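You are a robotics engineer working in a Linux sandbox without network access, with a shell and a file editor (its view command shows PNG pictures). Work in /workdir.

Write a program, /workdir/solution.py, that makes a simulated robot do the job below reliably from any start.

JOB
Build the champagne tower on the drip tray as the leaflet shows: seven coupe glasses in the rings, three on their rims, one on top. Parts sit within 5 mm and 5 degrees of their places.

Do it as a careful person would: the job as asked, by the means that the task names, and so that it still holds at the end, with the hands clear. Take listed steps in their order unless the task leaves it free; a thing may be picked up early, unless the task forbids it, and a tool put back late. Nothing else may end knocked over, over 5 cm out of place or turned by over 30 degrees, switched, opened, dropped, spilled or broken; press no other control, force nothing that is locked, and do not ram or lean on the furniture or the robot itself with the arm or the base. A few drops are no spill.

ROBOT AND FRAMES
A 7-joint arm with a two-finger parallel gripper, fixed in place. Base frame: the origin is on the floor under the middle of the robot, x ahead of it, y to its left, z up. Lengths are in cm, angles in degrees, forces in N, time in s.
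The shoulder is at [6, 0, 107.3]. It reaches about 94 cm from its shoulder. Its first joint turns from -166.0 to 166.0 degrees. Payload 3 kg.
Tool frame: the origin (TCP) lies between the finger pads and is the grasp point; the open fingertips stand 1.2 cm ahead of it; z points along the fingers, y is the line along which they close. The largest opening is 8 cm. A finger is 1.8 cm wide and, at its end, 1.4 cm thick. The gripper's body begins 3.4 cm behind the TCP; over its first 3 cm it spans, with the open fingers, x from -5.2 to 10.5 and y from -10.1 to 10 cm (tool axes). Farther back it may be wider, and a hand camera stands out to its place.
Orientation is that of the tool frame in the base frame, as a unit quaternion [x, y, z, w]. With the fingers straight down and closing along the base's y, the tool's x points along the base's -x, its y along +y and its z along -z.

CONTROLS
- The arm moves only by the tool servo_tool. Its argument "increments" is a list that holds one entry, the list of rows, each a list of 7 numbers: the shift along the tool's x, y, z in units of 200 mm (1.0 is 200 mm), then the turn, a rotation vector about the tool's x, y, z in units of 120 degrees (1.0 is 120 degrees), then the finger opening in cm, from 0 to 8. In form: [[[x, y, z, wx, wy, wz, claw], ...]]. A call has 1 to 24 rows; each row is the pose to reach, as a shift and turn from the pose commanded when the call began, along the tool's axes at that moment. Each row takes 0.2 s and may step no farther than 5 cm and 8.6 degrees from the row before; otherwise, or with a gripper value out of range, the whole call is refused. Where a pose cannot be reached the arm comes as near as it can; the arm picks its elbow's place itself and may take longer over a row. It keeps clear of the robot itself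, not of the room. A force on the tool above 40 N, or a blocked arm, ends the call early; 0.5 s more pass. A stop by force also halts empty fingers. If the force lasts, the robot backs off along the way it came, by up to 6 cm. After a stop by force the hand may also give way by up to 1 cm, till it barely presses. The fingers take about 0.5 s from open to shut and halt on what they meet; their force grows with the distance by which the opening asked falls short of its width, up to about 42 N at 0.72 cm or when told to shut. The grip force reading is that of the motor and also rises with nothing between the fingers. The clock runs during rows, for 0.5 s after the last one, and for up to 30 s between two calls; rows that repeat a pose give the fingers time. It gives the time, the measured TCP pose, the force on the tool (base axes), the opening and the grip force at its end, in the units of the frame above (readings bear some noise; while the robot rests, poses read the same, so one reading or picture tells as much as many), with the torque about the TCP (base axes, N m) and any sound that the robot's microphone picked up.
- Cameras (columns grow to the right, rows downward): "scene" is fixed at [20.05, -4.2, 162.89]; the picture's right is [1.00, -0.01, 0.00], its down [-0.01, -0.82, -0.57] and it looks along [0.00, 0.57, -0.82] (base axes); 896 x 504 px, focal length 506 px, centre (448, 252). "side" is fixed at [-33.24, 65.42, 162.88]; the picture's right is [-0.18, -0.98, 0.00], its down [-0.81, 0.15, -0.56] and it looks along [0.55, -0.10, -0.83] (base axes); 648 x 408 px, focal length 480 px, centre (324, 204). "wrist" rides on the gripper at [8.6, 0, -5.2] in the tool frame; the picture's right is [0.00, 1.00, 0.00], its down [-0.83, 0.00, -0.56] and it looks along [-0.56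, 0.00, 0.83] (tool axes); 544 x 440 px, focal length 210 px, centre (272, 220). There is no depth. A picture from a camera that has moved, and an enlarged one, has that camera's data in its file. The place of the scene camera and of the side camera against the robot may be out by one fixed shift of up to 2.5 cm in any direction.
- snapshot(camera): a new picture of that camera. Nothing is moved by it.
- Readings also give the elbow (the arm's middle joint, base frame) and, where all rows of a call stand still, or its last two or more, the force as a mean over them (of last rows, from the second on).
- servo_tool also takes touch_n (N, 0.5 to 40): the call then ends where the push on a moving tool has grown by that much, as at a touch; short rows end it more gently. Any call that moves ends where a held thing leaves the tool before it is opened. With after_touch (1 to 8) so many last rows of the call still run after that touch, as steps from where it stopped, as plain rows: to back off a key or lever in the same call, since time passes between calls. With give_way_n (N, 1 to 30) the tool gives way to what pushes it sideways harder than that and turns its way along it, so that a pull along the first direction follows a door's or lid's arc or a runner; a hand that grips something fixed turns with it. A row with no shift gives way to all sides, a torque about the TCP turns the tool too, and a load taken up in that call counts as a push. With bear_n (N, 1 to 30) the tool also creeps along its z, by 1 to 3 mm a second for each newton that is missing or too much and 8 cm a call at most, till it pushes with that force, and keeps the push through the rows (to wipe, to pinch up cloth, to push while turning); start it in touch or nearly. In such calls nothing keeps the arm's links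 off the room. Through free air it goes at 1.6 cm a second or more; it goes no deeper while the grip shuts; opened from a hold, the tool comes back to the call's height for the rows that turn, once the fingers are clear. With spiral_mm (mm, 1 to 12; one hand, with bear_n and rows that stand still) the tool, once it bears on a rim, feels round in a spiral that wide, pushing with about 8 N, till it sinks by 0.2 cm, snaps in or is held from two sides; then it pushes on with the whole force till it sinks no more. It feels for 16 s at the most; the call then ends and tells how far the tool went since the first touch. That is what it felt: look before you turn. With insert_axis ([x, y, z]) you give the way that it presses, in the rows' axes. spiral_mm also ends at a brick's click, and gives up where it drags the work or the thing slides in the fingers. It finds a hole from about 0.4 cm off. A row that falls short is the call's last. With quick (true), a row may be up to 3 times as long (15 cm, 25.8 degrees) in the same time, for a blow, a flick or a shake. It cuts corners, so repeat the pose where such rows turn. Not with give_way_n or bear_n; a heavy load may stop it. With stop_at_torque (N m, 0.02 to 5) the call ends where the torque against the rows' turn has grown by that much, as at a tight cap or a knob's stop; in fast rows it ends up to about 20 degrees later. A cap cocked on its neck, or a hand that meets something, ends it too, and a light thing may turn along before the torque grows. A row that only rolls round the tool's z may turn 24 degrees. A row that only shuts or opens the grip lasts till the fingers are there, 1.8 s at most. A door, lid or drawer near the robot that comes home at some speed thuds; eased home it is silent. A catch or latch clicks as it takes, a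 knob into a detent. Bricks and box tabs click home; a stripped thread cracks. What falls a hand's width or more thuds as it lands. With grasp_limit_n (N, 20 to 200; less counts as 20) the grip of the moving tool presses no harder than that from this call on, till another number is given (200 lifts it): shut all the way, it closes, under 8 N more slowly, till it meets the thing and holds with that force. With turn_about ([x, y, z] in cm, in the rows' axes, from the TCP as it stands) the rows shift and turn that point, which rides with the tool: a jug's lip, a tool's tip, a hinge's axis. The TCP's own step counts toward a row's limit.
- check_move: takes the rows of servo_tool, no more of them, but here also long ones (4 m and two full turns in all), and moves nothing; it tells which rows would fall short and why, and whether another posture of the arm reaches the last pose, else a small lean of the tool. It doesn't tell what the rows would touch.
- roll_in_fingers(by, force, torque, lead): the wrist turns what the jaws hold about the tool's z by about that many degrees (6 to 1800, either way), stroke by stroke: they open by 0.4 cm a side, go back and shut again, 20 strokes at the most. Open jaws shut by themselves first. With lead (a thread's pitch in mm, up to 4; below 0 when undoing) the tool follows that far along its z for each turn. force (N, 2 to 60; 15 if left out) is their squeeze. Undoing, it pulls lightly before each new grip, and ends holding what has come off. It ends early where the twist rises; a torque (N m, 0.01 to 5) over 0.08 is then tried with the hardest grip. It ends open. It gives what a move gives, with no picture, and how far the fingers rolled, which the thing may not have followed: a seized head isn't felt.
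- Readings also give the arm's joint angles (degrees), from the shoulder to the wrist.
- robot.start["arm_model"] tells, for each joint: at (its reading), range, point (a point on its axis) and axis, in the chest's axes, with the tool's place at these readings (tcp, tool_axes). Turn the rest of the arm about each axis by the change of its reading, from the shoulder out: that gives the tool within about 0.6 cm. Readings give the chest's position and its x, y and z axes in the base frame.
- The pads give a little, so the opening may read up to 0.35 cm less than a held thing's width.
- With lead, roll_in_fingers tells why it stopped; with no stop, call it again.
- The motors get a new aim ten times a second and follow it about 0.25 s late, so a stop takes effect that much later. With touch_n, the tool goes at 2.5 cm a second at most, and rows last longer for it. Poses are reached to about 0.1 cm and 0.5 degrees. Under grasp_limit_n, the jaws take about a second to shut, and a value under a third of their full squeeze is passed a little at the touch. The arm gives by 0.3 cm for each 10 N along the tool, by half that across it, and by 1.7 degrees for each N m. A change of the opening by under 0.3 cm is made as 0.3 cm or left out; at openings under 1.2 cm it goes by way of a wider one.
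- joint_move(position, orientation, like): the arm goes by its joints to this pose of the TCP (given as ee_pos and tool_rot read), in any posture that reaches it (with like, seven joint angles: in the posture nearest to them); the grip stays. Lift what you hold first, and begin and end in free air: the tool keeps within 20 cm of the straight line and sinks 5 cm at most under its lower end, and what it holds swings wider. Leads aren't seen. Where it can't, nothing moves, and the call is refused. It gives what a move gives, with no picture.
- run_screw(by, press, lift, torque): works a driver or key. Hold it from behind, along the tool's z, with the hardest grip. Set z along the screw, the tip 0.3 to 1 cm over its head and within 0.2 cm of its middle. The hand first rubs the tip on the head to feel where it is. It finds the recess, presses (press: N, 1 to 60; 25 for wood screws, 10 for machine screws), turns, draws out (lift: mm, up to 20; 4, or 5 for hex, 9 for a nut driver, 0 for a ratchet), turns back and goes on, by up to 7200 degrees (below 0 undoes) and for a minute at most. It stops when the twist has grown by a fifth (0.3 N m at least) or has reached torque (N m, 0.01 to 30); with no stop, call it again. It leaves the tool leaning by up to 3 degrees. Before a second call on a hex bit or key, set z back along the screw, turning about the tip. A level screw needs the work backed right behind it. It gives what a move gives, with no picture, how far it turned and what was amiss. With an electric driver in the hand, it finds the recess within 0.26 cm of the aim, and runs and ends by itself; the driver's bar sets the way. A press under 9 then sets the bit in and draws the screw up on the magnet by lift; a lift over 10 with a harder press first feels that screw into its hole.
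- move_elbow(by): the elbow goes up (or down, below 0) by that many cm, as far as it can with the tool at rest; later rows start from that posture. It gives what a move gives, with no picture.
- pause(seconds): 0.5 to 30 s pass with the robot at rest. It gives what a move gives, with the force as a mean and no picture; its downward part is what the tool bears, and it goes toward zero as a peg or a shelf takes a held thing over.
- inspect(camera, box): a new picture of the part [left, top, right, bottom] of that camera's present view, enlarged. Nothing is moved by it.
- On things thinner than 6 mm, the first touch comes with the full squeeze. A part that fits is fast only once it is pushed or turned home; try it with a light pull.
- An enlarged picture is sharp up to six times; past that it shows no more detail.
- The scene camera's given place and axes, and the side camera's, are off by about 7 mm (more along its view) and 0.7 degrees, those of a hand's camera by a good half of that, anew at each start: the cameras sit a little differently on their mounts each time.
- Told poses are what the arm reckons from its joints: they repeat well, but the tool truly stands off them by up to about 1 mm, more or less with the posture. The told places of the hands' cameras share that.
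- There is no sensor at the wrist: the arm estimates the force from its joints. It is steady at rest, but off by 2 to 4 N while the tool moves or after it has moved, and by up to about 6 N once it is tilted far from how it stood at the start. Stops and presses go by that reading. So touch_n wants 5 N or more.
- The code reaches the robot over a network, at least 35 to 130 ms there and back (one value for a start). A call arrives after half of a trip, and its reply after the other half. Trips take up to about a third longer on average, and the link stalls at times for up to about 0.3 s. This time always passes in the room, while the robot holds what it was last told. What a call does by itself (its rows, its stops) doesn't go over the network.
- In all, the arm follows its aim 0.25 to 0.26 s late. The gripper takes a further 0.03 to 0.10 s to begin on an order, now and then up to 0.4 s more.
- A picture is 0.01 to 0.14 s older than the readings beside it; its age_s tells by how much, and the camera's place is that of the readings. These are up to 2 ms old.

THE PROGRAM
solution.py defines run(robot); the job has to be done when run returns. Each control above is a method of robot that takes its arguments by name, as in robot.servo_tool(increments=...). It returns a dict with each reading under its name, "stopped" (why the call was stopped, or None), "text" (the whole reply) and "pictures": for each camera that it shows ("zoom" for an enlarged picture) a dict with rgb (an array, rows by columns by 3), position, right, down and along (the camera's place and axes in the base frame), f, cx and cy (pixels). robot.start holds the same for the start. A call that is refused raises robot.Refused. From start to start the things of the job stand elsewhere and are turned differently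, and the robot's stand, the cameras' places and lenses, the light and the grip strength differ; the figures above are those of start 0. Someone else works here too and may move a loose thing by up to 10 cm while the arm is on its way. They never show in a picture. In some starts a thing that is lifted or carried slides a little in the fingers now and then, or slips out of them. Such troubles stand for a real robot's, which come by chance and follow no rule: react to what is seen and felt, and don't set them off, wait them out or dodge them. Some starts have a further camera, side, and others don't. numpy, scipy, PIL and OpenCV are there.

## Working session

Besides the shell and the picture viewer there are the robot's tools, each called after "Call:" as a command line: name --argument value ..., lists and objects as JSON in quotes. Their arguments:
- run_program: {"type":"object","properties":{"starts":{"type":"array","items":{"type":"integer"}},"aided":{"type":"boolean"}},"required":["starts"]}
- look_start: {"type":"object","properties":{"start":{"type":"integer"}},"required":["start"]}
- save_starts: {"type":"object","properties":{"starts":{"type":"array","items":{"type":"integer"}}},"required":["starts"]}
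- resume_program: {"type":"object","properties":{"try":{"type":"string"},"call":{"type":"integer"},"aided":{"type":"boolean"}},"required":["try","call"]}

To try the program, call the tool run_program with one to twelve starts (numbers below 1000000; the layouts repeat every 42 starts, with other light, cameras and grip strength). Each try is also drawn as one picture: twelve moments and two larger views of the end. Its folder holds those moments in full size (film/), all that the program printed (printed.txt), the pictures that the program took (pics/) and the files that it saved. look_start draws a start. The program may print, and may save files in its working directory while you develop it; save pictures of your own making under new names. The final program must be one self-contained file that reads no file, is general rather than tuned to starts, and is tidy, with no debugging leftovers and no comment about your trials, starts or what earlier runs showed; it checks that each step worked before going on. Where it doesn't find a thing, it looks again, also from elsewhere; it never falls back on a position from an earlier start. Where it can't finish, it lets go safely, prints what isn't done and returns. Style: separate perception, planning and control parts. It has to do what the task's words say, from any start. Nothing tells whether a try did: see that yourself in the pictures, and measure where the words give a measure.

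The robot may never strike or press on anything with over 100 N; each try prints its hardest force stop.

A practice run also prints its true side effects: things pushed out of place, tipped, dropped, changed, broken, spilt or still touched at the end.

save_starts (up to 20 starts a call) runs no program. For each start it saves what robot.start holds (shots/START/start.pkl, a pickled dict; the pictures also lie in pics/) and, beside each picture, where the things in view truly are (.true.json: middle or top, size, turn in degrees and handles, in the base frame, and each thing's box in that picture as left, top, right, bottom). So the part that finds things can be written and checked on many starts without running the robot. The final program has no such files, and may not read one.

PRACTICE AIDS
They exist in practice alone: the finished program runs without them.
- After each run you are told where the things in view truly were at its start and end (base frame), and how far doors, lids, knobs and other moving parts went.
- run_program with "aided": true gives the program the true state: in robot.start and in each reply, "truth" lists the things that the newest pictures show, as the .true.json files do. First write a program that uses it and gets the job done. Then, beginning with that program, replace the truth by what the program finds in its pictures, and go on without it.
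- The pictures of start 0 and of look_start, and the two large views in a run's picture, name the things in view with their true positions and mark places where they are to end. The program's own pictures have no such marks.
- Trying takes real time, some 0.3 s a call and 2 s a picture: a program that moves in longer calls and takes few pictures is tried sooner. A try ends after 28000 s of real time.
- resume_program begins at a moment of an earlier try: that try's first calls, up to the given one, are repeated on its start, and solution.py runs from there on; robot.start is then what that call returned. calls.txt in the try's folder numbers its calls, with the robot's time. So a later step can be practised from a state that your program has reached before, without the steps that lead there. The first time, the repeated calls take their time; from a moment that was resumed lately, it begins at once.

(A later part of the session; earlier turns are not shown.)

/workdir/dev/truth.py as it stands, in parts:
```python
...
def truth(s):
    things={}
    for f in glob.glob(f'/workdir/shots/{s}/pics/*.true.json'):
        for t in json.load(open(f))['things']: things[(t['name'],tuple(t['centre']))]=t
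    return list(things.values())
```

```bash
cd /workdir && cat src/1_perception.py
```

```text
# ---------------------------------------------------------------------------------------------
# Perception
# ---------------------------------------------------------------------------------------------

class View:
    """A picture with its camera. The mount is the camera's shift and turn from its told pose."""

    def __init__(self, picture, mount=None):
        self.rgb = np.asarray(picture["rgb"], np.float32)
        self.told_place = np.array(picture["position"], float)
        self.told_axes = np.column_stack([picture["right"], picture["down"], picture["along"]])
        self.focal = float(picture["f"])
        self.middle = np.array([picture["cx"], picture["cy"]], float)
        self.size = np.array(self.rgb.shape[1::-1])
        self.remount(np.zeros(6) if mount is None else mount)

    def remount(self, mount):
        self.place = self.told_place + self.told_axes @ mount[:3]
        self.axes = self.told_axes @ turn(mount[3:])

    def project(self, points):
        """Pixels of points, and the pixels that one cm covers there (NaN behind the camera)."""
        local = (points - self.place) @ self.axes
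        scale = self.focal / np.where(local[..., 2] > 1.0, local[..., 2], np.nan)
        return self.middle + local[..., :2] * scale[..., None], scale

    def sample(self, image, points, outside=0.0):
        """The image's values at a two-dimensional array of points."""
        pixels = np.nan_to_num(self.project(points)[0] - 0.5, nan=-9.0).astype(np.float32)
        return cv2.remap(image.astype(np.float32), np.clip(pixels, -9, 9999), None, cv2.INTER_LINEAR,
                         borderValue=outside)

    def box(self, points, border):
        """The part of the picture that holds the points."""
        pixels = self.project(points)[0].reshape(-1, 2)
        low = np.clip(np.nanmin(pixels, 0) - border, 0, self.size - 32)
        high = np.clip(np.nanmax(pixels, 0) + border, low + 32, self.size)
        return [int(v) for v in (*low, *high)]

    @property
    def green(self):
        return self.rgb[..., 1]

    @property
    def gold(self):
        return self.rgb[..., 1] - self.rgb[..., 2]

    @cached_property
    def teal(self):
        red, green, blue = np.moveaxis(cv2.GaussianBlur(self.rgb, (0, 0), 1.0) + 8, 2, 0)
        return np.log((green + blue) / (2 * red))

    @property
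    def copper(self):
        red, green, blue = np.moveaxis(cv2.GaussianBlur(self.rgb, (0, 0), 0.8), 2, 0)
        redness = (red - green) / (red + 20)
        return (redness > 0.14) & (green - blue > -0.1 * (red - green)) & (green - blue < 0.9 * (red - green))


def plane(centre, half, step):
    """A level square grid of points."""
    ticks = step * np.arange(-round(half / step), round(half / step) + 1)
    x, y = np.meshgrid(ticks, ticks, indexing="ij")
    return centre + np.dstack([x, y, np.zeros_like(x)])


def band(inner, outer, step):
    """A kernel that averages over a ring-shaped band."""
    radius = np.linalg.norm(plane(np.zeros(3), outer + step, step), axis=2)
    kernel = np.clip(np.minimum(radius - inner, outer - radius) / step + 0.5, 0, 1)
    return (kernel / kernel.sum()).astype(np.float32)


def average(image, kernel):
    return cv2.filter2D(image, -1, kernel, borderType=cv2.BORDER_CONSTANT)


def thin_lines(image, width):
    return cv2.morphologyEx(np.ascontiguousarray(image), cv2.MORPH_TOPHAT,
                            cv2.getStructuringElement(cv2.MORPH_ELLIPSE, (width, width)))


def circle(centre, radius, axis=UP, count=60):
    across = np.cross([0.0, 1.0, 0.0], axis)
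    across /= np.linalg.norm(across)
    spokes = unit(np.arange(count) * 360.0 / count)
    return centre + radius * (spokes[:, :1] * across + spokes[:, 1:2] * np.cross(axis, across))


class Trace:
    """Where a picture shows the lines (or outlines) that are expected near some circles."""

    def __init__(self, view, image, circles, reach, contrast, outline=False):
        pixels, scale = view.project(circles)
        along = np.roll(pixels, -1, -2) - np.roll(pixels, 1, -2)
        normal = np.stack([along[..., 1], -along[..., 0]], -1)
        normal /= np.linalg.norm(normal, axis=-1, keepdims=True) + 1e-9
        pixels, normal, scale = pixels.reshape(-1, 2), normal.reshape(-1, 2), scale.ravel()
        offsets = np.linspace(-reach, reach, 41)
        spots = pixels[:, None] + (normal * scale[:, None])[:, None] * offsets[:, None] - 0.5
        spots = np.nan_to_num(spots, nan=-9.0)
        profiles = ndimage.map_coordinates(image, [spots[..., 1], spots[..., 0]], order=1, cval=np.nan)
        self.in_view = ~np.isnan(profiles).any(1)
        profiles = np.nan_to_num(profiles)
        if outline:
            profiles = 6 * np.abs(ndimage.gaussian_filter1d(profiles, 1.5, axis=1, order=1, mode="nearest"))
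        index = np.arange(len(offsets))
        peak = profiles[:, 5:-5].argmax(1)[:, None] + 5
        top = np.take_along_axis(profiles, peak, 1)
        base = np.maximum(np.where(index < peak, profiles, np.inf).min(1),
                          np.where(index > peak, profiles, np.inf).min(1))[:, None]
        excess = profiles - (base + 0.3 * (top - base))
        run = np.cumsum(excess <= 0, 1)
        weight = np.clip(excess, 0, 0.2 * np.abs(top - base)) * (run == np.take_along_axis(run, peak, 1))
        shift = weight @ offsets / (weight.sum(1) + 1e-9)
        self.view = view
        self.found = self.in_view & ((top - base)[:, 0] > contrast)
        self.pixels = (pixels + normal * (shift * scale)[:, None])[self.found]
        self.normal = (normal / scale[:, None])[self.found]

    def errors(self, circles):
        """How far, in cm across the line of sight, the circles lie from what was found."""
        pixels = self.view.project(circles)[0].reshape(-1, 2)[self.found]
        return np.nan_to_num(((pixels - self.pixels) * self.normal).sum(1), nan=5.0)

    def support(self, circles, within=0.08):
        """The share of the circles that the picture confirms."""
        return np.sum(np.abs(self.errors(circles)) < within) / len(self.found)


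def solve(errors, start, scale):
    return least_squares(errors, start, loss="cauchy", f_scale=scale, max_nfev=30).x


def ring_circles(tray):
    return np.array([circle(c + RING_TOP * UP, RING_RADIUS) for c in tray.rings()])


def spot_tray(view, around, half, heights):
    """A rough place of the tray from its copper wall: (score, centre on the table)."""
    step, copper, best = 0.5, view.copper, (0.0, None)
    wall, outside, inside = band(11.2, 12.6, step), band(13.8, 15.5, step), band(0.0, 9.5, step)
    for height in heights:
        grid = plane(np.array([around[0], around[1], height + 0.7 * TRAY_HEIGHT]), half, step)
        seen = view.sample(copper, grid)
        score = (average(seen, wall) - average(seen, outside)) * (average(seen, inside) < 0.6)
        cell = np.unravel_index(score.argmax(), score.shape)
        if score[cell] > best[0]:
            best = (float(score[cell]), np.array([*grid[cell][:2], height]))
    return best


def match_rings(view, centre, heights):
    """The best match of the seven rings near a rough centre, sought along the line of sight."""
    step, best = 0.15, (-1.0, None)
    lines = np.clip(thin_lines(view.green, 7) / 40, 0, 1)
    yaws = np.arange(0.0, 60.0, 1.5)
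    shifts = np.rint(RING_PITCH * unit(yaws[:, None] + 60.0 * np.arange(6))[..., :2] / step).astype(int)
    kernel = band(RING_RADIUS - 0.2, RING_RADIUS + 0.2, step)
    for height in heights:
        middle = view.place + (centre - view.place) * (height - view.place[2]) / (centre[2] - view.place[2])
        grid = plane(middle + RING_TOP * UP, 14.0, step)
        fit = average(view.sample(lines, grid), kernel)
        low, high = len(grid) // 2 - 15, len(grid) // 2 + 16
        for yaw, ring_shifts in zip(yaws, shifts):
            score = fit[low:high, low:high] + sum(fit[low + i:high + i, low + j:high + j] for i, j in ring_shifts)
            i, j = np.unravel_index(score.argmax(), score.shape)
            if score[i, j] > best[0]:
                best = (score[i, j], Tray(grid[low + i, low + j] - RING_TOP * UP, yaw))
    return best[1]


def fit_tray(views, tray, mount=None, free_height=True):
    """Refine the tray and, if a mount is given, the hand camera's mount with it.

    Gives the tray, the mount and the share of the rings that each view confirms.
    """
    def unpack(values):
        if mount is not None:
            for view in views:
                view.remount(values[4:])
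        return ring_circles(Tray(values[:3], values[3]))

    def errors(values):
        circles = unpack(values)
        pull = [0.05 * values[4:], [0.0 if free_height else 30 * (values[2] - tray.centre[2])]]
        return np.concatenate([trace.errors(circles) for trace in traces] + pull)

    values = np.concatenate([tray.centre, [tray.yaw], [] if mount is None else mount])
    for reach, scale in ((0.8, 0.3), (0.6, 0.1), (0.45, 0.04)):
        traces = [Trace(view, view.green, unpack(values), reach, 18) for view in views]
        values = solve(errors, values, scale)
    circles = unpack(values)
    return Tray(values[:3], values[3]), values[4:], [trace.support(circles) for trace in traces]


def find_tray(view, around, half, heights):
    """The tray in a picture of the hand camera, or None."""
    _, centre = spot_tray(view, around, half, heights)
    if centre is None:
        return None
    free_height = len(heights) > 1
    tray = match_rings(view, centre, centre[2] + (np.arange(-3.0, 3.1, 0.6) if free_height else np.zeros(1)))
    tray, _, (support,) = fit_tray([view], tray, free_height=free_height)
    return tray if support > 0.45 else None


def gold_circle(glass):
    return circle(glass.foot + GOLD_HEIGHT * glass.axis, GOLD_RADIUS, glass.axis)


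def foot_circle(glass):
    return circle(glass.foot + FOOT_EDGE * glass.axis, FOOT_RADIUS, glass.axis)


def fit_standing(view, foot, reach=0.9):
    """Refine the place of a glass that stands upright at a known height: (foot, support)."""
    def rim(values):
        return gold_circle(Glass(np.append(values, foot[2]), UP))

    values = np.array(foot[:2])
    for span, scale in ((reach, 0.2), (0.5, 0.05)):
        trace = Trace(view, view.gold, rim(values), span, 12)
        if trace.found.sum() < 10:
            return foot, 0.0
        values = solve(lambda v: trace.errors(rim(v)), values, scale)
    return np.append(values, foot[2]), trace.support(rim(values), 0.12)


def fit_glass(view, guess):
    """Place and tilt of a glass seen from close by, from its rim and its foot: (glass, support)."""
    def unpack(values):
        axis = turn([values[3], values[4], 0.0]) @ guess.axis
        return Glass(guess.top + values[:3] - GLASS_HEIGHT * axis, axis)

    def errors(values):
        glass = unpack(values)
        parts = [rim.errors(gold_circle(glass)), 0.002 * values[3:]]
        return np.concatenate(parts + ([foot.errors(foot_circle(glass))] if foot else []))

    values, foot = np.zeros(5), None
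    for reach, scale in ((1.2, 0.3), (0.7, 0.1), (0.5, 0.04)):
        rim = Trace(view, view.gold, gold_circle(unpack(values)), reach, 15)
        if rim.found.sum() < 20:
            return guess, 0.0
        values = solve(errors, values, scale)
    for reach in (0.45, 0.3):
        foot = Trace(view, view.green, foot_circle(unpack(values)), reach, 8, outline=True)
        values = solve(errors, values, 0.04)
    return unpack(values), rim.support(gold_circle(unpack(values)), 0.1)


def find_glasses(view, around, half):
    """The glasses that stand upright at the height of the point around: [(foot, support)]."""
    step = 0.25
    lines = np.clip((thin_lines(cv2.GaussianBlur(view.gold, (0, 0), 0.6), 9) - 6) / 14, 0, 1)
    grid = plane(around + GOLD_HEIGHT * UP, half, step)
    seen = view.sample(lines, grid)
    score = average(cv2.dilate(seen, np.ones((2, 2))), band(GOLD_RADIUS - 0.15, GOLD_RADIUS + 0.15, step))
    score -= average(seen, band(1.5, GOLD_RADIUS - 0.9, step))
    peaks = (score > 0.3) & (score == ndimage.maximum_filter(score, 21))
    found = []
    for centre in grid[peaks][np.argsort(-score[peaks])][:20]:
        foot, support = fit_standing(view, centre - GOLD_HEIGHT * UP)
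        if support > 0.5 and all(level_distance(foot, other) > 6 for other, _ in found):
            found.append((foot, support))
    return found


def table_colour(views, tray):
    """The bluish green of the table top beside the tray."""
    around = np.array([circle(tray.centre, TRAY_RADIUS + gap) for gap in (2.0, 3.0, 4.0)])
    return float(np.nanpercentile([view.sample(view.teal, around, np.nan) for view in views], 60))


class Room:
    """What stands on the table. A cell is free once a picture shows the bare table behind it."""

    HALF, LOW = 65, 5

    def __init__(self, tray, colour):
        self.colour = colour
        self.grid = plane(tray.centre, self.HALF, 1.0)
        self.levels = np.arange(self.LOW, TALLEST + 0.5)
        self.free = np.zeros((*self.grid.shape[:2], len(self.levels)), bool)
        self.table = np.zeros(self.grid.shape[:2], bool)

    def carve(self, view):
        bare = cv2.erode((np.abs(view.teal - self.colour - 0.03) < 0.11).astype(np.uint8), np.ones((3, 3)))
        self.table |= view.sample(bare, self.grid) > 0.9
        for index, level in enumerate(self.levels):
            self.free[..., index] |= view.sample(bare, self.grid + level * UP) > 0.9

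    def heights(self):
        return np.where(self.free, 0.0, self.levels + 0.5).max(2)
```

```bash
cd /workdir && cat src/2_poses.py src/4_control.py dev/survey_main.py
```

```text
# ---------------------------------------------------------------------------------------------
# Planning: poses and ways
# ---------------------------------------------------------------------------------------------

def pointing_down(yaw):
    """Axes of the tool with the fingers straight down and the camera's side at this heading."""
    return np.column_stack([unit(yaw), unit(yaw - 90.0), -UP])


@dataclass(frozen=True, eq=False)
class Pose:
    place: np.ndarray
    axes: np.ndarray

    def shifted(self, shift):
        return Pose(self.place + shift, self.axes)

    def at_height(self, z):
        return Pose(np.array([*self.place[:2], z]), self.axes)


class Ways:
    """Ways that swing about the shoulder and never turn the wrist across its stop."""

    WRIST_STOP = 45.0       # heading of the camera's side against the arm that the wrist can't pass

    def __init__(self, shoulder):
        self.shoulder = shoulder

    def numbers(self, pose):
        """Heading and distance from the shoulder, height, wrist turn, and the tool's lean."""
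        pivot = np.cross(-UP, pose.axes[:, 2])
        lean = turn(pivot / (np.linalg.norm(pivot) + 1e-12) * np.degrees(np.arccos(min(1.0, -pose.axes[2, 2]))))
        yaw, swing = heading(lean.T @ pose.axes[:, 0]), heading(pose.place - self.shoulder)
        wrist = (yaw - swing - self.WRIST_STOP) % 360 + self.WRIST_STOP
        return np.array([swing, level_distance(pose.place, self.shoulder), pose.place[2], wrist,
                         *turn_vector(pointing_down(yaw).T @ pose.axes)])

    def pose(self, numbers):
        swing, distance, z, wrist = numbers[:4]
        place = np.array([*(self.shoulder + distance * unit(swing))[:2], z])
        return Pose(place, pointing_down(swing + wrist) @ turn(numbers[4:]))

    def between(self, start, goal, shares):
        a, b = self.numbers(start), self.numbers(goal)
        return [self.pose(a + (b - a) * share) for share in shares]

    def steps(self, start, goal, shift, angle):
        """How many even steps of at most this shift and angle the way takes."""
        poses = self.between(start, goal, np.linspace(0, 1, 5))
        return 4 * max(max(np.linalg.norm(b.place - a.place) / shift,
                           np.linalg.norm(turn_vector(a.axes.T @ b.axes)) / angle) for a, b in zip(poses, poses[1:]))

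    def sample(self, start, goal, shift, angle):
        count = max(1, int(np.ceil(self.steps(start, goal, shift, angle))))
        return self.between(start, goal, np.arange(1, count + 1) / count)


# ---------------------------------------------------------------------------------------------
# Control
# ---------------------------------------------------------------------------------------------

class Arm:
    """Moves the tool through poses and keeps track of the pose that is commanded."""

    ROWS = 24
    GRIP_FORCE = 22.0
    TOUCH_FORCE = 6.0

    def __init__(self, robot, ways):
        self.robot, self.ways = robot, ways
        self.reading = robot.start
        self.aim = self.pose
        self.opening = 8.0

    @property
    def pose(self):
        return Pose(np.array(self.reading["ee_pos"], float), Rotation.from_quat(self.reading["tool_rot"]).as_matrix())

    @property
    def width(self):
        return float(self.reading["grip_width"])

    def rows(self, poses):
        return [[[*map(float, self.aim.axes.T @ (pose.place - self.aim.place) / 20.0),
                  *map(float, turn_vector(self.aim.axes.T @ pose.axes) / 120.0), float(self.opening)]
                 for pose in poses]]

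    def send(self, poses, **options):
        """One call. Tells whether it ran to its end."""
        self.reading = self.robot.servo_tool(increments=self.rows(poses), **options)
        pose, goal = self.pose, poses[-1]
        miss, twist = pose.place - goal.place, turn_vector(goal.axes.T @ pose.axes)
        arrived = not self.reading["stopped"] and np.linalg.norm(miss) < 1.0 and np.linalg.norm(twist) < 4.0
        self.aim = Pose(goal.place + 0.3 * miss, goal.axes @ turn(0.3 * twist)) if arrived else pose
        return arrived

    def eased(self, start, goal, speed):
        """Runs of rows from start to goal, each of which begins and ends gently."""
        steps = self.ways.steps(start, goal, 4.5 * speed, 7.8 * speed)
        parts = int(steps // (self.ROWS - 3)) + 1
        count = int(np.ceil(steps / parts + 1.6)) if steps > 0.3 else 1
        pace = np.minimum(1.0, 0.4 * np.minimum(np.arange(count, 0, -1), np.arange(1, count + 1)))
        return [self.ways.between(start, goal, (part + np.cumsum(pace) / pace.sum()) / parts) for part in range(parts)]

    def move(self, *goals, speed=1.0):
        """Go through the goals in free air."""
        calls = [[]]
        for start, goal in zip((self.aim, *goals), goals):
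            for run in self.eased(start, goal, speed):
                if len(calls[-1]) + len(run) > self.ROWS:
                    calls.append([])
                calls[-1] += run
        if len(calls[-1]) < self.ROWS:
            calls[-1].append(goals[-1])
        for call in calls:
            if not self.send(call):
                raise Trouble(f"the arm stopped on its way ({self.reading['stopped']})")

    def feel(self, goal, step):
        """Go slowly to the goal and stop at a touch. Tells whether the goal was reached."""
        count = int(np.clip(np.ceil(np.linalg.norm(goal.place - self.aim.place) / step), 1, self.ROWS))
        return self.send(self.ways.between(self.aim, goal, np.arange(1, count + 1) / count),
                         touch_n=self.TOUCH_FORCE)

    def set_fingers(self, opening):
        self.opening = opening
        self.send([self.aim] * 3, grasp_limit_n=self.GRIP_FORCE)

    def can_follow(self, poses):
        return "every row is in reach" in self.robot.check_move(increments=self.rows(poses))["text"]

import pickle,time
def run(robot):
    sh=np.array(robot.start['chest position'])+robot.start['arm_model']['point'][0]
    ways=Ways(sh); arm=Arm(robot,ways); log=[]
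    def snap(tag,cam='wrist'):
        r=robot.snapshot(camera=cam); log.append((tag,r['pictures'][cam])); return r['pictures'][cam]
    sc,c=spot_tray(View(robot.start['pictures']['scene']),sh,90,np.arange(61,92,3.))
    def P(pt,z,wrist,lean=0):
        return Pose(np.array([*pt[:2],z]),pointing_down(heading(pt-sh)+wrist)@turn([0,lean,0]))
    z=c[2]+36
    arm.move(arm.aim.at_height(z),P(c,z,180))
    v=View(snap('pan')); tray=find_tray(v,c,15,c[2]+np.arange(-8,9,2.)); print(c,tray)
    views=[v]; c=tray.centre
    for h,w,l in((34,95,0),(19,140,18),(19,220,-18),(34,265,0),(34,350,0)):
        arm.move(P(c,c[2]+h,w,l)); views.append(View(snap('pan')))
    tray,mount,sup=fit_tray(views,tray,np.zeros(6)); print(tray,mount,sup); c=tray.centre
    out=unit(heading(c-sh)); left=unit(heading(c-sh)+90)
    for a,b in((0,12),(27,14),(30,-6),(24,-24),(0,-24),(-24,-24),(-30,-6),(-27,14)):
        cam=c+a*left+b*out; r=level_distance(cam,sh); az=heading(cam-sh)
        far=r>48
        pose=ways.pose(np.array([az,min(r-10,70),c[2]+42,355,0,32,0]) if far else np.array([az,max(r+9,36),c[2]+42,185,0,15,0]))
        print(a,b,r,robot.check_move(increments=arm.rows([pose]))['text'])
        try: arm.move(pose)
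        except Trouble as e: print(e)
        print(arm.reading['joint angles']); snap('grid')
        if a==27 or a==-27:
            for cam in robot.start['pictures']:
                if cam!='wrist': snap(cam,cam)
    pickle.dump(dict(log=log,mount=mount,tray=(tray.centre,tray.yaw),truth=arm.reading.get('truth')),open('log.pkl','wb'))
```

```bash
cd /workdir && cat dev/geom.py dev/t_carve.py dev/truth.py mont.py; ls runs/008_start3 runs/008_start3/pics; python -c "
import pickle
s=pickle.load(open('shots/3/start.pkl','rb'))
print(s.keys()); print(s['arm_model'])"
```

```text
import pickle,sys,cv2,numpy as np
from scipy.optimize import least_squares
from scipy.spatial.transform import Rotation as Rot
from scipy.ndimage import map_coordinates, gaussian_filter1d
np.set_printoptions(precision=3,suppress=True,linewidth=200)
L=pickle.load(open('runs/007_start4/log.pkl','rb'))
def proj(pic,m,P):
    A=np.stack([pic['right'],pic['down'],pic['along']],1)
    pos=pic['position']+A@m[:3]; A=A@Rot.from_rotvec(m[3:]/57.3).as_matrix()
    d=(P-pos)@A
    return np.stack([pic['cx']+pic['f']*d[...,0]/d[...,2],pic['cy']+pic['f']*d[...,1]/d[...,2]],-1),d[...,2]
th=np.arange(60)*np.pi/30; U=np.stack([np.cos(th),np.sin(th),0*th],1)
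def rings(t,g):
    a=np.radians(t[3]+np.arange(6)*60); C=np.r_[[[0,0,0]],g[0]*np.stack([np.cos(a),np.sin(a),0*a],1)]+t[:3]
    return C[:,None]+g[1]*U
def measure(img,u,d,f,W,kind):
    t=np.roll(u,-1,-2)-np.roll(u,1,-2); n=np.stack([t[...,1],-t[...,0]],-1); n/=np.linalg.norm(n,axis=-1,keepdims=True)
    u=u.reshape(-1,2);n=n.reshape(-1,2);d=d.ravel()
    sc=f/d; s=np.linspace(-W,W,81)
    X=u[:,None]+n[:,None]*(s[None,:,None]*sc[:,None,None])
    pr=map_coordinates(img,[X[...,1]-.5,X[...,0]-.5],order=1,cval=np.nan)
    off=np.full(len(u),np.nan); wid=off.copy()
    for i,p in enumerate(pr):
        if np.isnan(p).any(): continue
        if kind=='edge':
            g=np.abs(gaussian_filter1d(p,2,order=1)); k=g[5:-5].argmax()+5
            if g[k]>1.5: off[i]=s[k]
            continue
        k=p[15:-15].argmax()+15
        lo=max(p[:k].min(),p[k:].min())
        if p[k]-lo<25: continue
        h=(p[k]+lo)/2
        a=k
        while p[a]>h: a-=1
        b=k
        while p[b]>h: b+=1
        sa=s[a]+(h-p[a])/(p[a+1]-p[a])*(s[1]-s[0]); sb=s[b]-(h-p[b])/(p[b-1]-p[b])*(s[1]-s[0])
        off[i]=(sa+sb)/2; wid[i]=sb-sa
    ok=~np.isnan(off)
    return ok,u+n*(off*sc)[:,None],n,sc,wid
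def model(x,tag):
    t=x[6:10]; g=x[10:12]
    if tag.startswith('tray'): return rings(t,g)
    return np.array([x[12],x[13],x[14]])+x[15]*U
x=np.r_[np.zeros(6),60.8,20.5,75,-45,7.5,3.32,56.7,-1.3,82.7,3.55]
V=[l for l in L if l['tag'] in('tray','trayz','glass','glassz')]
for it in range(4):
    M=[]
    for l in V:
        im=l['pic']['rgb'].astype(float); img=im[...,1] if l['tag'].startswith('tray') else im[...,1]-im[...,2]
        u,d=proj(l['pic'],x[:6],model(x,l['tag'])); M.append(measure(img,u,d,l['pic']['f'],.6 if it==0 else .45,'ridge'))
    def res(x,split=False):
        o=[]
        for l,(ok,m,n,sc,w) in zip(V,M):
            u,_=proj(l['pic'],x[:6],model(x,l['tag'])); o.append((((u.reshape(-1,2)-m)*n).sum(1)/sc)[ok]*(1 if l['tag'][0]=='t' else 2))
        return o if split else np.concatenate(o)
    r=least_squares(res,x,loss='soft_l1',f_scale=.03); x=r.x; print(x,np.median(np.abs(r.fun)))
for l,o,m in zip(V,res(x,True),M):
    ok,mm,n,sc,w=m
    def r2(d):
        u,_=proj(l['pic'],x[:6],model(x,l['tag'])+d); return (((u.reshape(-1,2)-mm)*n).sum(1)/sc)[ok]
    q=least_squares(r2,np.zeros(3),loss='soft_l1',f_scale=.03)
    q2=least_squares(lambda d:r2(np.r_[d,0]),np.zeros(2),loss='soft_l1',f_scale=.03)
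    print(l['tag'],len(o),'%.3f'%np.median(np.abs(o)),'shift',q.x,q2.x,'%.3f'%np.median(np.abs(q.fun)),'w %.2f'%np.nanmedian(w))
# foot radius
for l in L:
    if l['tag']=='glassz':
        P=np.array([x[12],x[13],74.1])+3.0*U; u,d=proj(l['pic'],x[:6],P)
        ok,m,n,sc,w=measure(l['pic']['rgb'].astype(float).mean(2),u,d,l['pic']['f'],.3,'edge')
        def r3(v):
            u,_=proj(l['pic'],x[:6],np.array([v[0],v[1],74.1])+v[2]*U); return (((u-m)*n).sum(1)/sc)[ok]
        q=least_squares(r3,[x[12],x[13],3],loss='soft_l1',f_scale=.02); print('foot',ok.sum(),q.x,np.median(np.abs(q.fun)))
import sys,pickle,time,glob; sys.path.insert(0,'dev'); sys.path.insert(0,'.')
from lib import *; from truth import truth; from mont import montage
np.set_printoptions(precision=2,suppress=True,linewidth=200)
ims=[]
for d in sorted(glob.glob('runs/008_*')):
    s=int(d.split('start')[1]); L=pickle.load(open(d+'/log.pkl','rb')); tray=Tray(*L['tray'])
    V=[View(p,L['mount']) for tag,p in L['log'] if tag in('pan','grid')]
    t=time.time(); room=Room(tray,table_colour(V,tray))
    for v in V: room.carve(v)
    H=room.heights(); print(time.time()-t,room.colour)
    S=6; im=cv2.resize(cv2.applyColorMap((H*8).astype(np.uint8),cv2.COLORMAP_JET),None,fx=S,fy=S,interpolation=cv2.INTER_NEAREST)
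    px=lambda p:(int((p[1]-tray.centre[1]+65.5)*S),int((p[0]-tray.centre[0]+65.5)*S))
    T={(t['name'],tuple(t['centre'])):t for t in truth(s)+L['truth']}
    for t in T.values():
        if 'yaw' not in t: continue
        if t['name'] in('coupe glass','drip tray'): cv2.circle(im,px(t['centre']),int(t['size'][0]/2*S),(255,255,255),1); continue
        Q=turn([0,0,t['yaw']])[:2,:2]
        cv2.polylines(im,[np.array([px(t['centre'][:2]+Q@np.array([i*t['size'][0],j*t['size'][1]])/2) for i,j in((1,1),(1,-1),(-1,-1),(-1,1))])],True,(255,255,255),1)
    for v in V: cv2.circle(im,px(v.place),3,(255,0,255),-1)
    cv2.circle(im,px([6,0]),8,(255,255,255),-1)
    ims.append(im)
montage(ims,'v/m2.png',2)
import json,glob,numpy as np
def truth(s):
    things={}
    for f in glob.glob(f'/workdir/shots/{s}/pics/*.true.json'):
        for t in json.load(open(f))['things']: things[(t['name'],tuple(t['centre']))]=t
    return list(things.values())
import sys, cv2, numpy as np
def montage(files,out,cols,w=None):
    ims=[cv2.imread(f) if isinstance(f,str) else f for f in files]
    if w: ims=[cv2.resize(i,(w,int(i.shape[0]*w/i.shape[1])),interpolation=cv2.INTER_AREA if w<i.shape[1] else cv2.INTER_CUBIC) for i in ims]
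    H=max(i.shape[0] for i in ims); W=max(i.shape[1] for i in ims)
    rows=(len(ims)+cols-1)//cols
    M=np.zeros((rows*H,cols*W,3),np.uint8)
    for k,i in enumerate(ims): M[k//cols*H:k//cols*H+i.shape[0],k%cols*W:k%cols*W+i.shape[1]]=i
    cv2.imwrite(out,M)
if __name__=='__main__':
    montage(sys.argv[4:],sys.argv[1],int(sys.argv[2]),int(sys.argv[3]) or None)
runs/008_start3:
calls.txt
film
film.png
log.pkl
pics
printed.txt
solution.py

runs/008_start3/pics:
000_scene.json
000_scene.png
000_side.json
000_side.png
000_wrist.json
000_wrist.png
002_wrist.json
002_wrist.png
005_wrist.json
005_wrist.png
007_wrist.json
007_wrist.png
010_wrist.json
010_wrist.png
012_wrist.json
012_wrist.png
015_wrist.json
015_wrist.png
018_wrist.json
018_wrist.png
021_wrist.json
021_wrist.png
023_scene.json
023_scene.png
024_side.json
024_side.png
028_wrist.json
028_wrist.png
031_wrist.json
031_wrist.png
035_wrist.json
035_wrist.png
038_wrist.json
038_wrist.png
042_wrist.json
042_wrist.png
047_wrist.json
047_wrist.png
048_scene.json
048_scene.png
049_side.json
049_side.png
dict_keys(['stopped', 'text', 'clock', 'ee_pos', 'tool_rot', 'wrist_force', 'ft_torque', 'grip_width', 'grasp_force', 'joint angles', 'elbow', 'chest position', 'chest axes', 'pictures', 'arm_model'])
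{'at': [23.0, -16.6, 0.14, 145.05, 0.05, 51.55, 23.11], 'range': [[-164.0, 164.0], [-99.0, 99.0], [-164.0, 164.0], [6.0, 174.0], [-164.0, 164.0], [-33.0, 179.0], [-209.0, 119.0]], 'point': [[6.0, 0.0, 0.0], [6.0, 0.0, 0.0], [-2.31, -3.53, 30.28], [4.96, -0.42, 32.64], [37.34, 13.4, 15.22], [37.34, 13.4, 15.22], [45.43, 16.86, 4.52]], 'axis': [[0.0, 0.0, 1.0], [-0.3908, 0.9205, 0.0], [-0.263, -0.1117, 0.9583], [-0.3929, 0.9196, -0.0007], [0.7203, 0.3073, -0.6218], [-0.3925, 0.9198, -0.0001], [0.0001, 0.0, -1.0]], 'slides': [False, False, False, False, False, False, False], 'tcp': [45.43, 16.85, -5.48], 'tool_axes': [[-1.0, 0.0001, -0.0001], [0.0001, 1.0, 0.0], [0.0001, 0.0, -1.0]]}
```

View /workdir/start0/pics/000_scene.png

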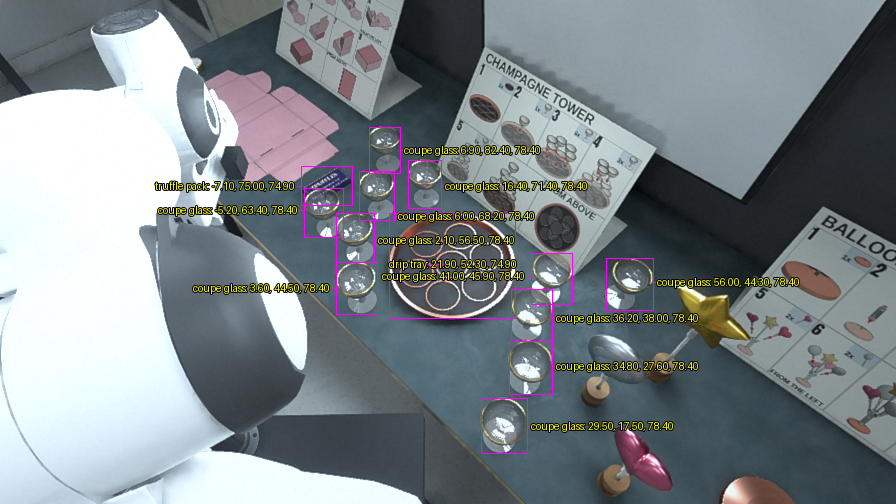

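```bash
cd /workdir && python mont.py v/m1.png 4 480 runs/008_start3/pics/0{02,05,12,15,18,21,28,31,35,38,42,47}_wrist.png; python -c "
import sys; sys.path.insert(0,'dev')
from truth import truth
for t in truth(3): 
    print({k:v for k,v in t.items() if k!='box'})" | cut -c1-300
```

```text
{'name': 'drip tray', 'centre': [47.5, 11.5, 74.9], 'size': [25.8, 25.8, 1.9], 'yaw': -90.0, 'tilt': 0, 'foot_top_z': [74.0, 75.9]}
{'name': 'coupe glass', 'centre': [46.9, 31.9, 78.4], 'size': [7.3, 7.3, 8.8], 'yaw': -90.0, 'tilt': 0, 'foot_top_z': [74.0, 82.8]}
{'name': 'coupe glass', 'centre': [47.9, -7.4, 78.4], 'size': [7.3, 7.3, 8.8], 'yaw': -81.0, 'tilt': 0, 'foot_top_z': [74.0, 82.8]}
{'name': 'coupe glass', 'centre': [28.1, 36.3, 78.4], 'size': [7.3, 7.3, 8.8], 'yaw': -172.0, 'tilt': 0, 'foot_top_z': [74.0, 82.8]}
{'name': 'coupe glass', 'centre': [35.9, -10.2, 78.4], 'size': [7.3, 7.3, 8.8], 'yaw': -120.0, 'tilt': 0, 'foot_top_z': [74.0, 82.8]}
{'name': 'coupe glass', 'centre': [58.0, 31.3, 78.4], 'size': [7.3, 7.3, 8.8], 'yaw': -133.0, 'tilt': 0, 'foot_top_z': [74.0, 82.8]}
{'name': 'coupe glass', 'centre': [67.2, -18.8, 78.4], 'size': [7.3, 7.3, 8.8], 'yaw': -164.0, 'tilt': 0, 'foot_top_z': [74.0, 82.8]}
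{'name': 'coupe glass', 'centre': [37.4, 39.1, 78.4], 'size': [7.3, 7.3, 8.8], 'yaw': -90.0, 'tilt': 0, 'foot_top_z': [74.0, 82.8]}
{'name': 'coupe glass', 'centre': [35.2, -22.8, 78.4], 'size': [7.3, 7.3, 8.8], 'yaw': -136.0, 'tilt': 0, 'foot_top_z': [74.0, 82.8]}
{'name': 'coupe glass', 'centre': [63.5, 44.4, 78.4], 'size': [7.3, 7.3, 8.8], 'yaw': -132.0, 'tilt': 0, 'foot_top_z': [74.0, 82.8]}
{'name': 'coupe glass', 'centre': [54.2, -17.4, 78.4], 'size': [7.3, 7.3, 8.8], 'yaw': -113.0, 'tilt': 0, 'foot_top_z': [74.0, 82.8]}
{'name': 'coupe glass', 'centre': [26.5, 5.7, 78.4], 'size': [7.3, 7.3, 8.8], 'yaw': 155.0, 'tilt': 0, 'foot_top_z': [74.0, 82.8]}
{'name': 'tower leaflet', 'centre': [74.9, 11.5, 87.3], 'size': [42.0, 19.3, 26.5], 'yaw': -90.0, 'tilt': 0, 'foot_top_z': [74.0, 100.5]}
{'name': 'truffle pack', 'centre': [43.0, 48.0, 74.9], 'size': [10.5, 5.0, 1.9], 'yaw': -4.0, 'tilt': 0, 'foot_top_z': [74.0, 75.9]}
{'name': 'round balloon', 'centre': [45.0, -25.8, 85.2], 'size': [9.6, 3.8, 21.2], 'yaw': -88.0, 'tilt': 1, 'foot_top_z': [74.5, 95.9]}
```

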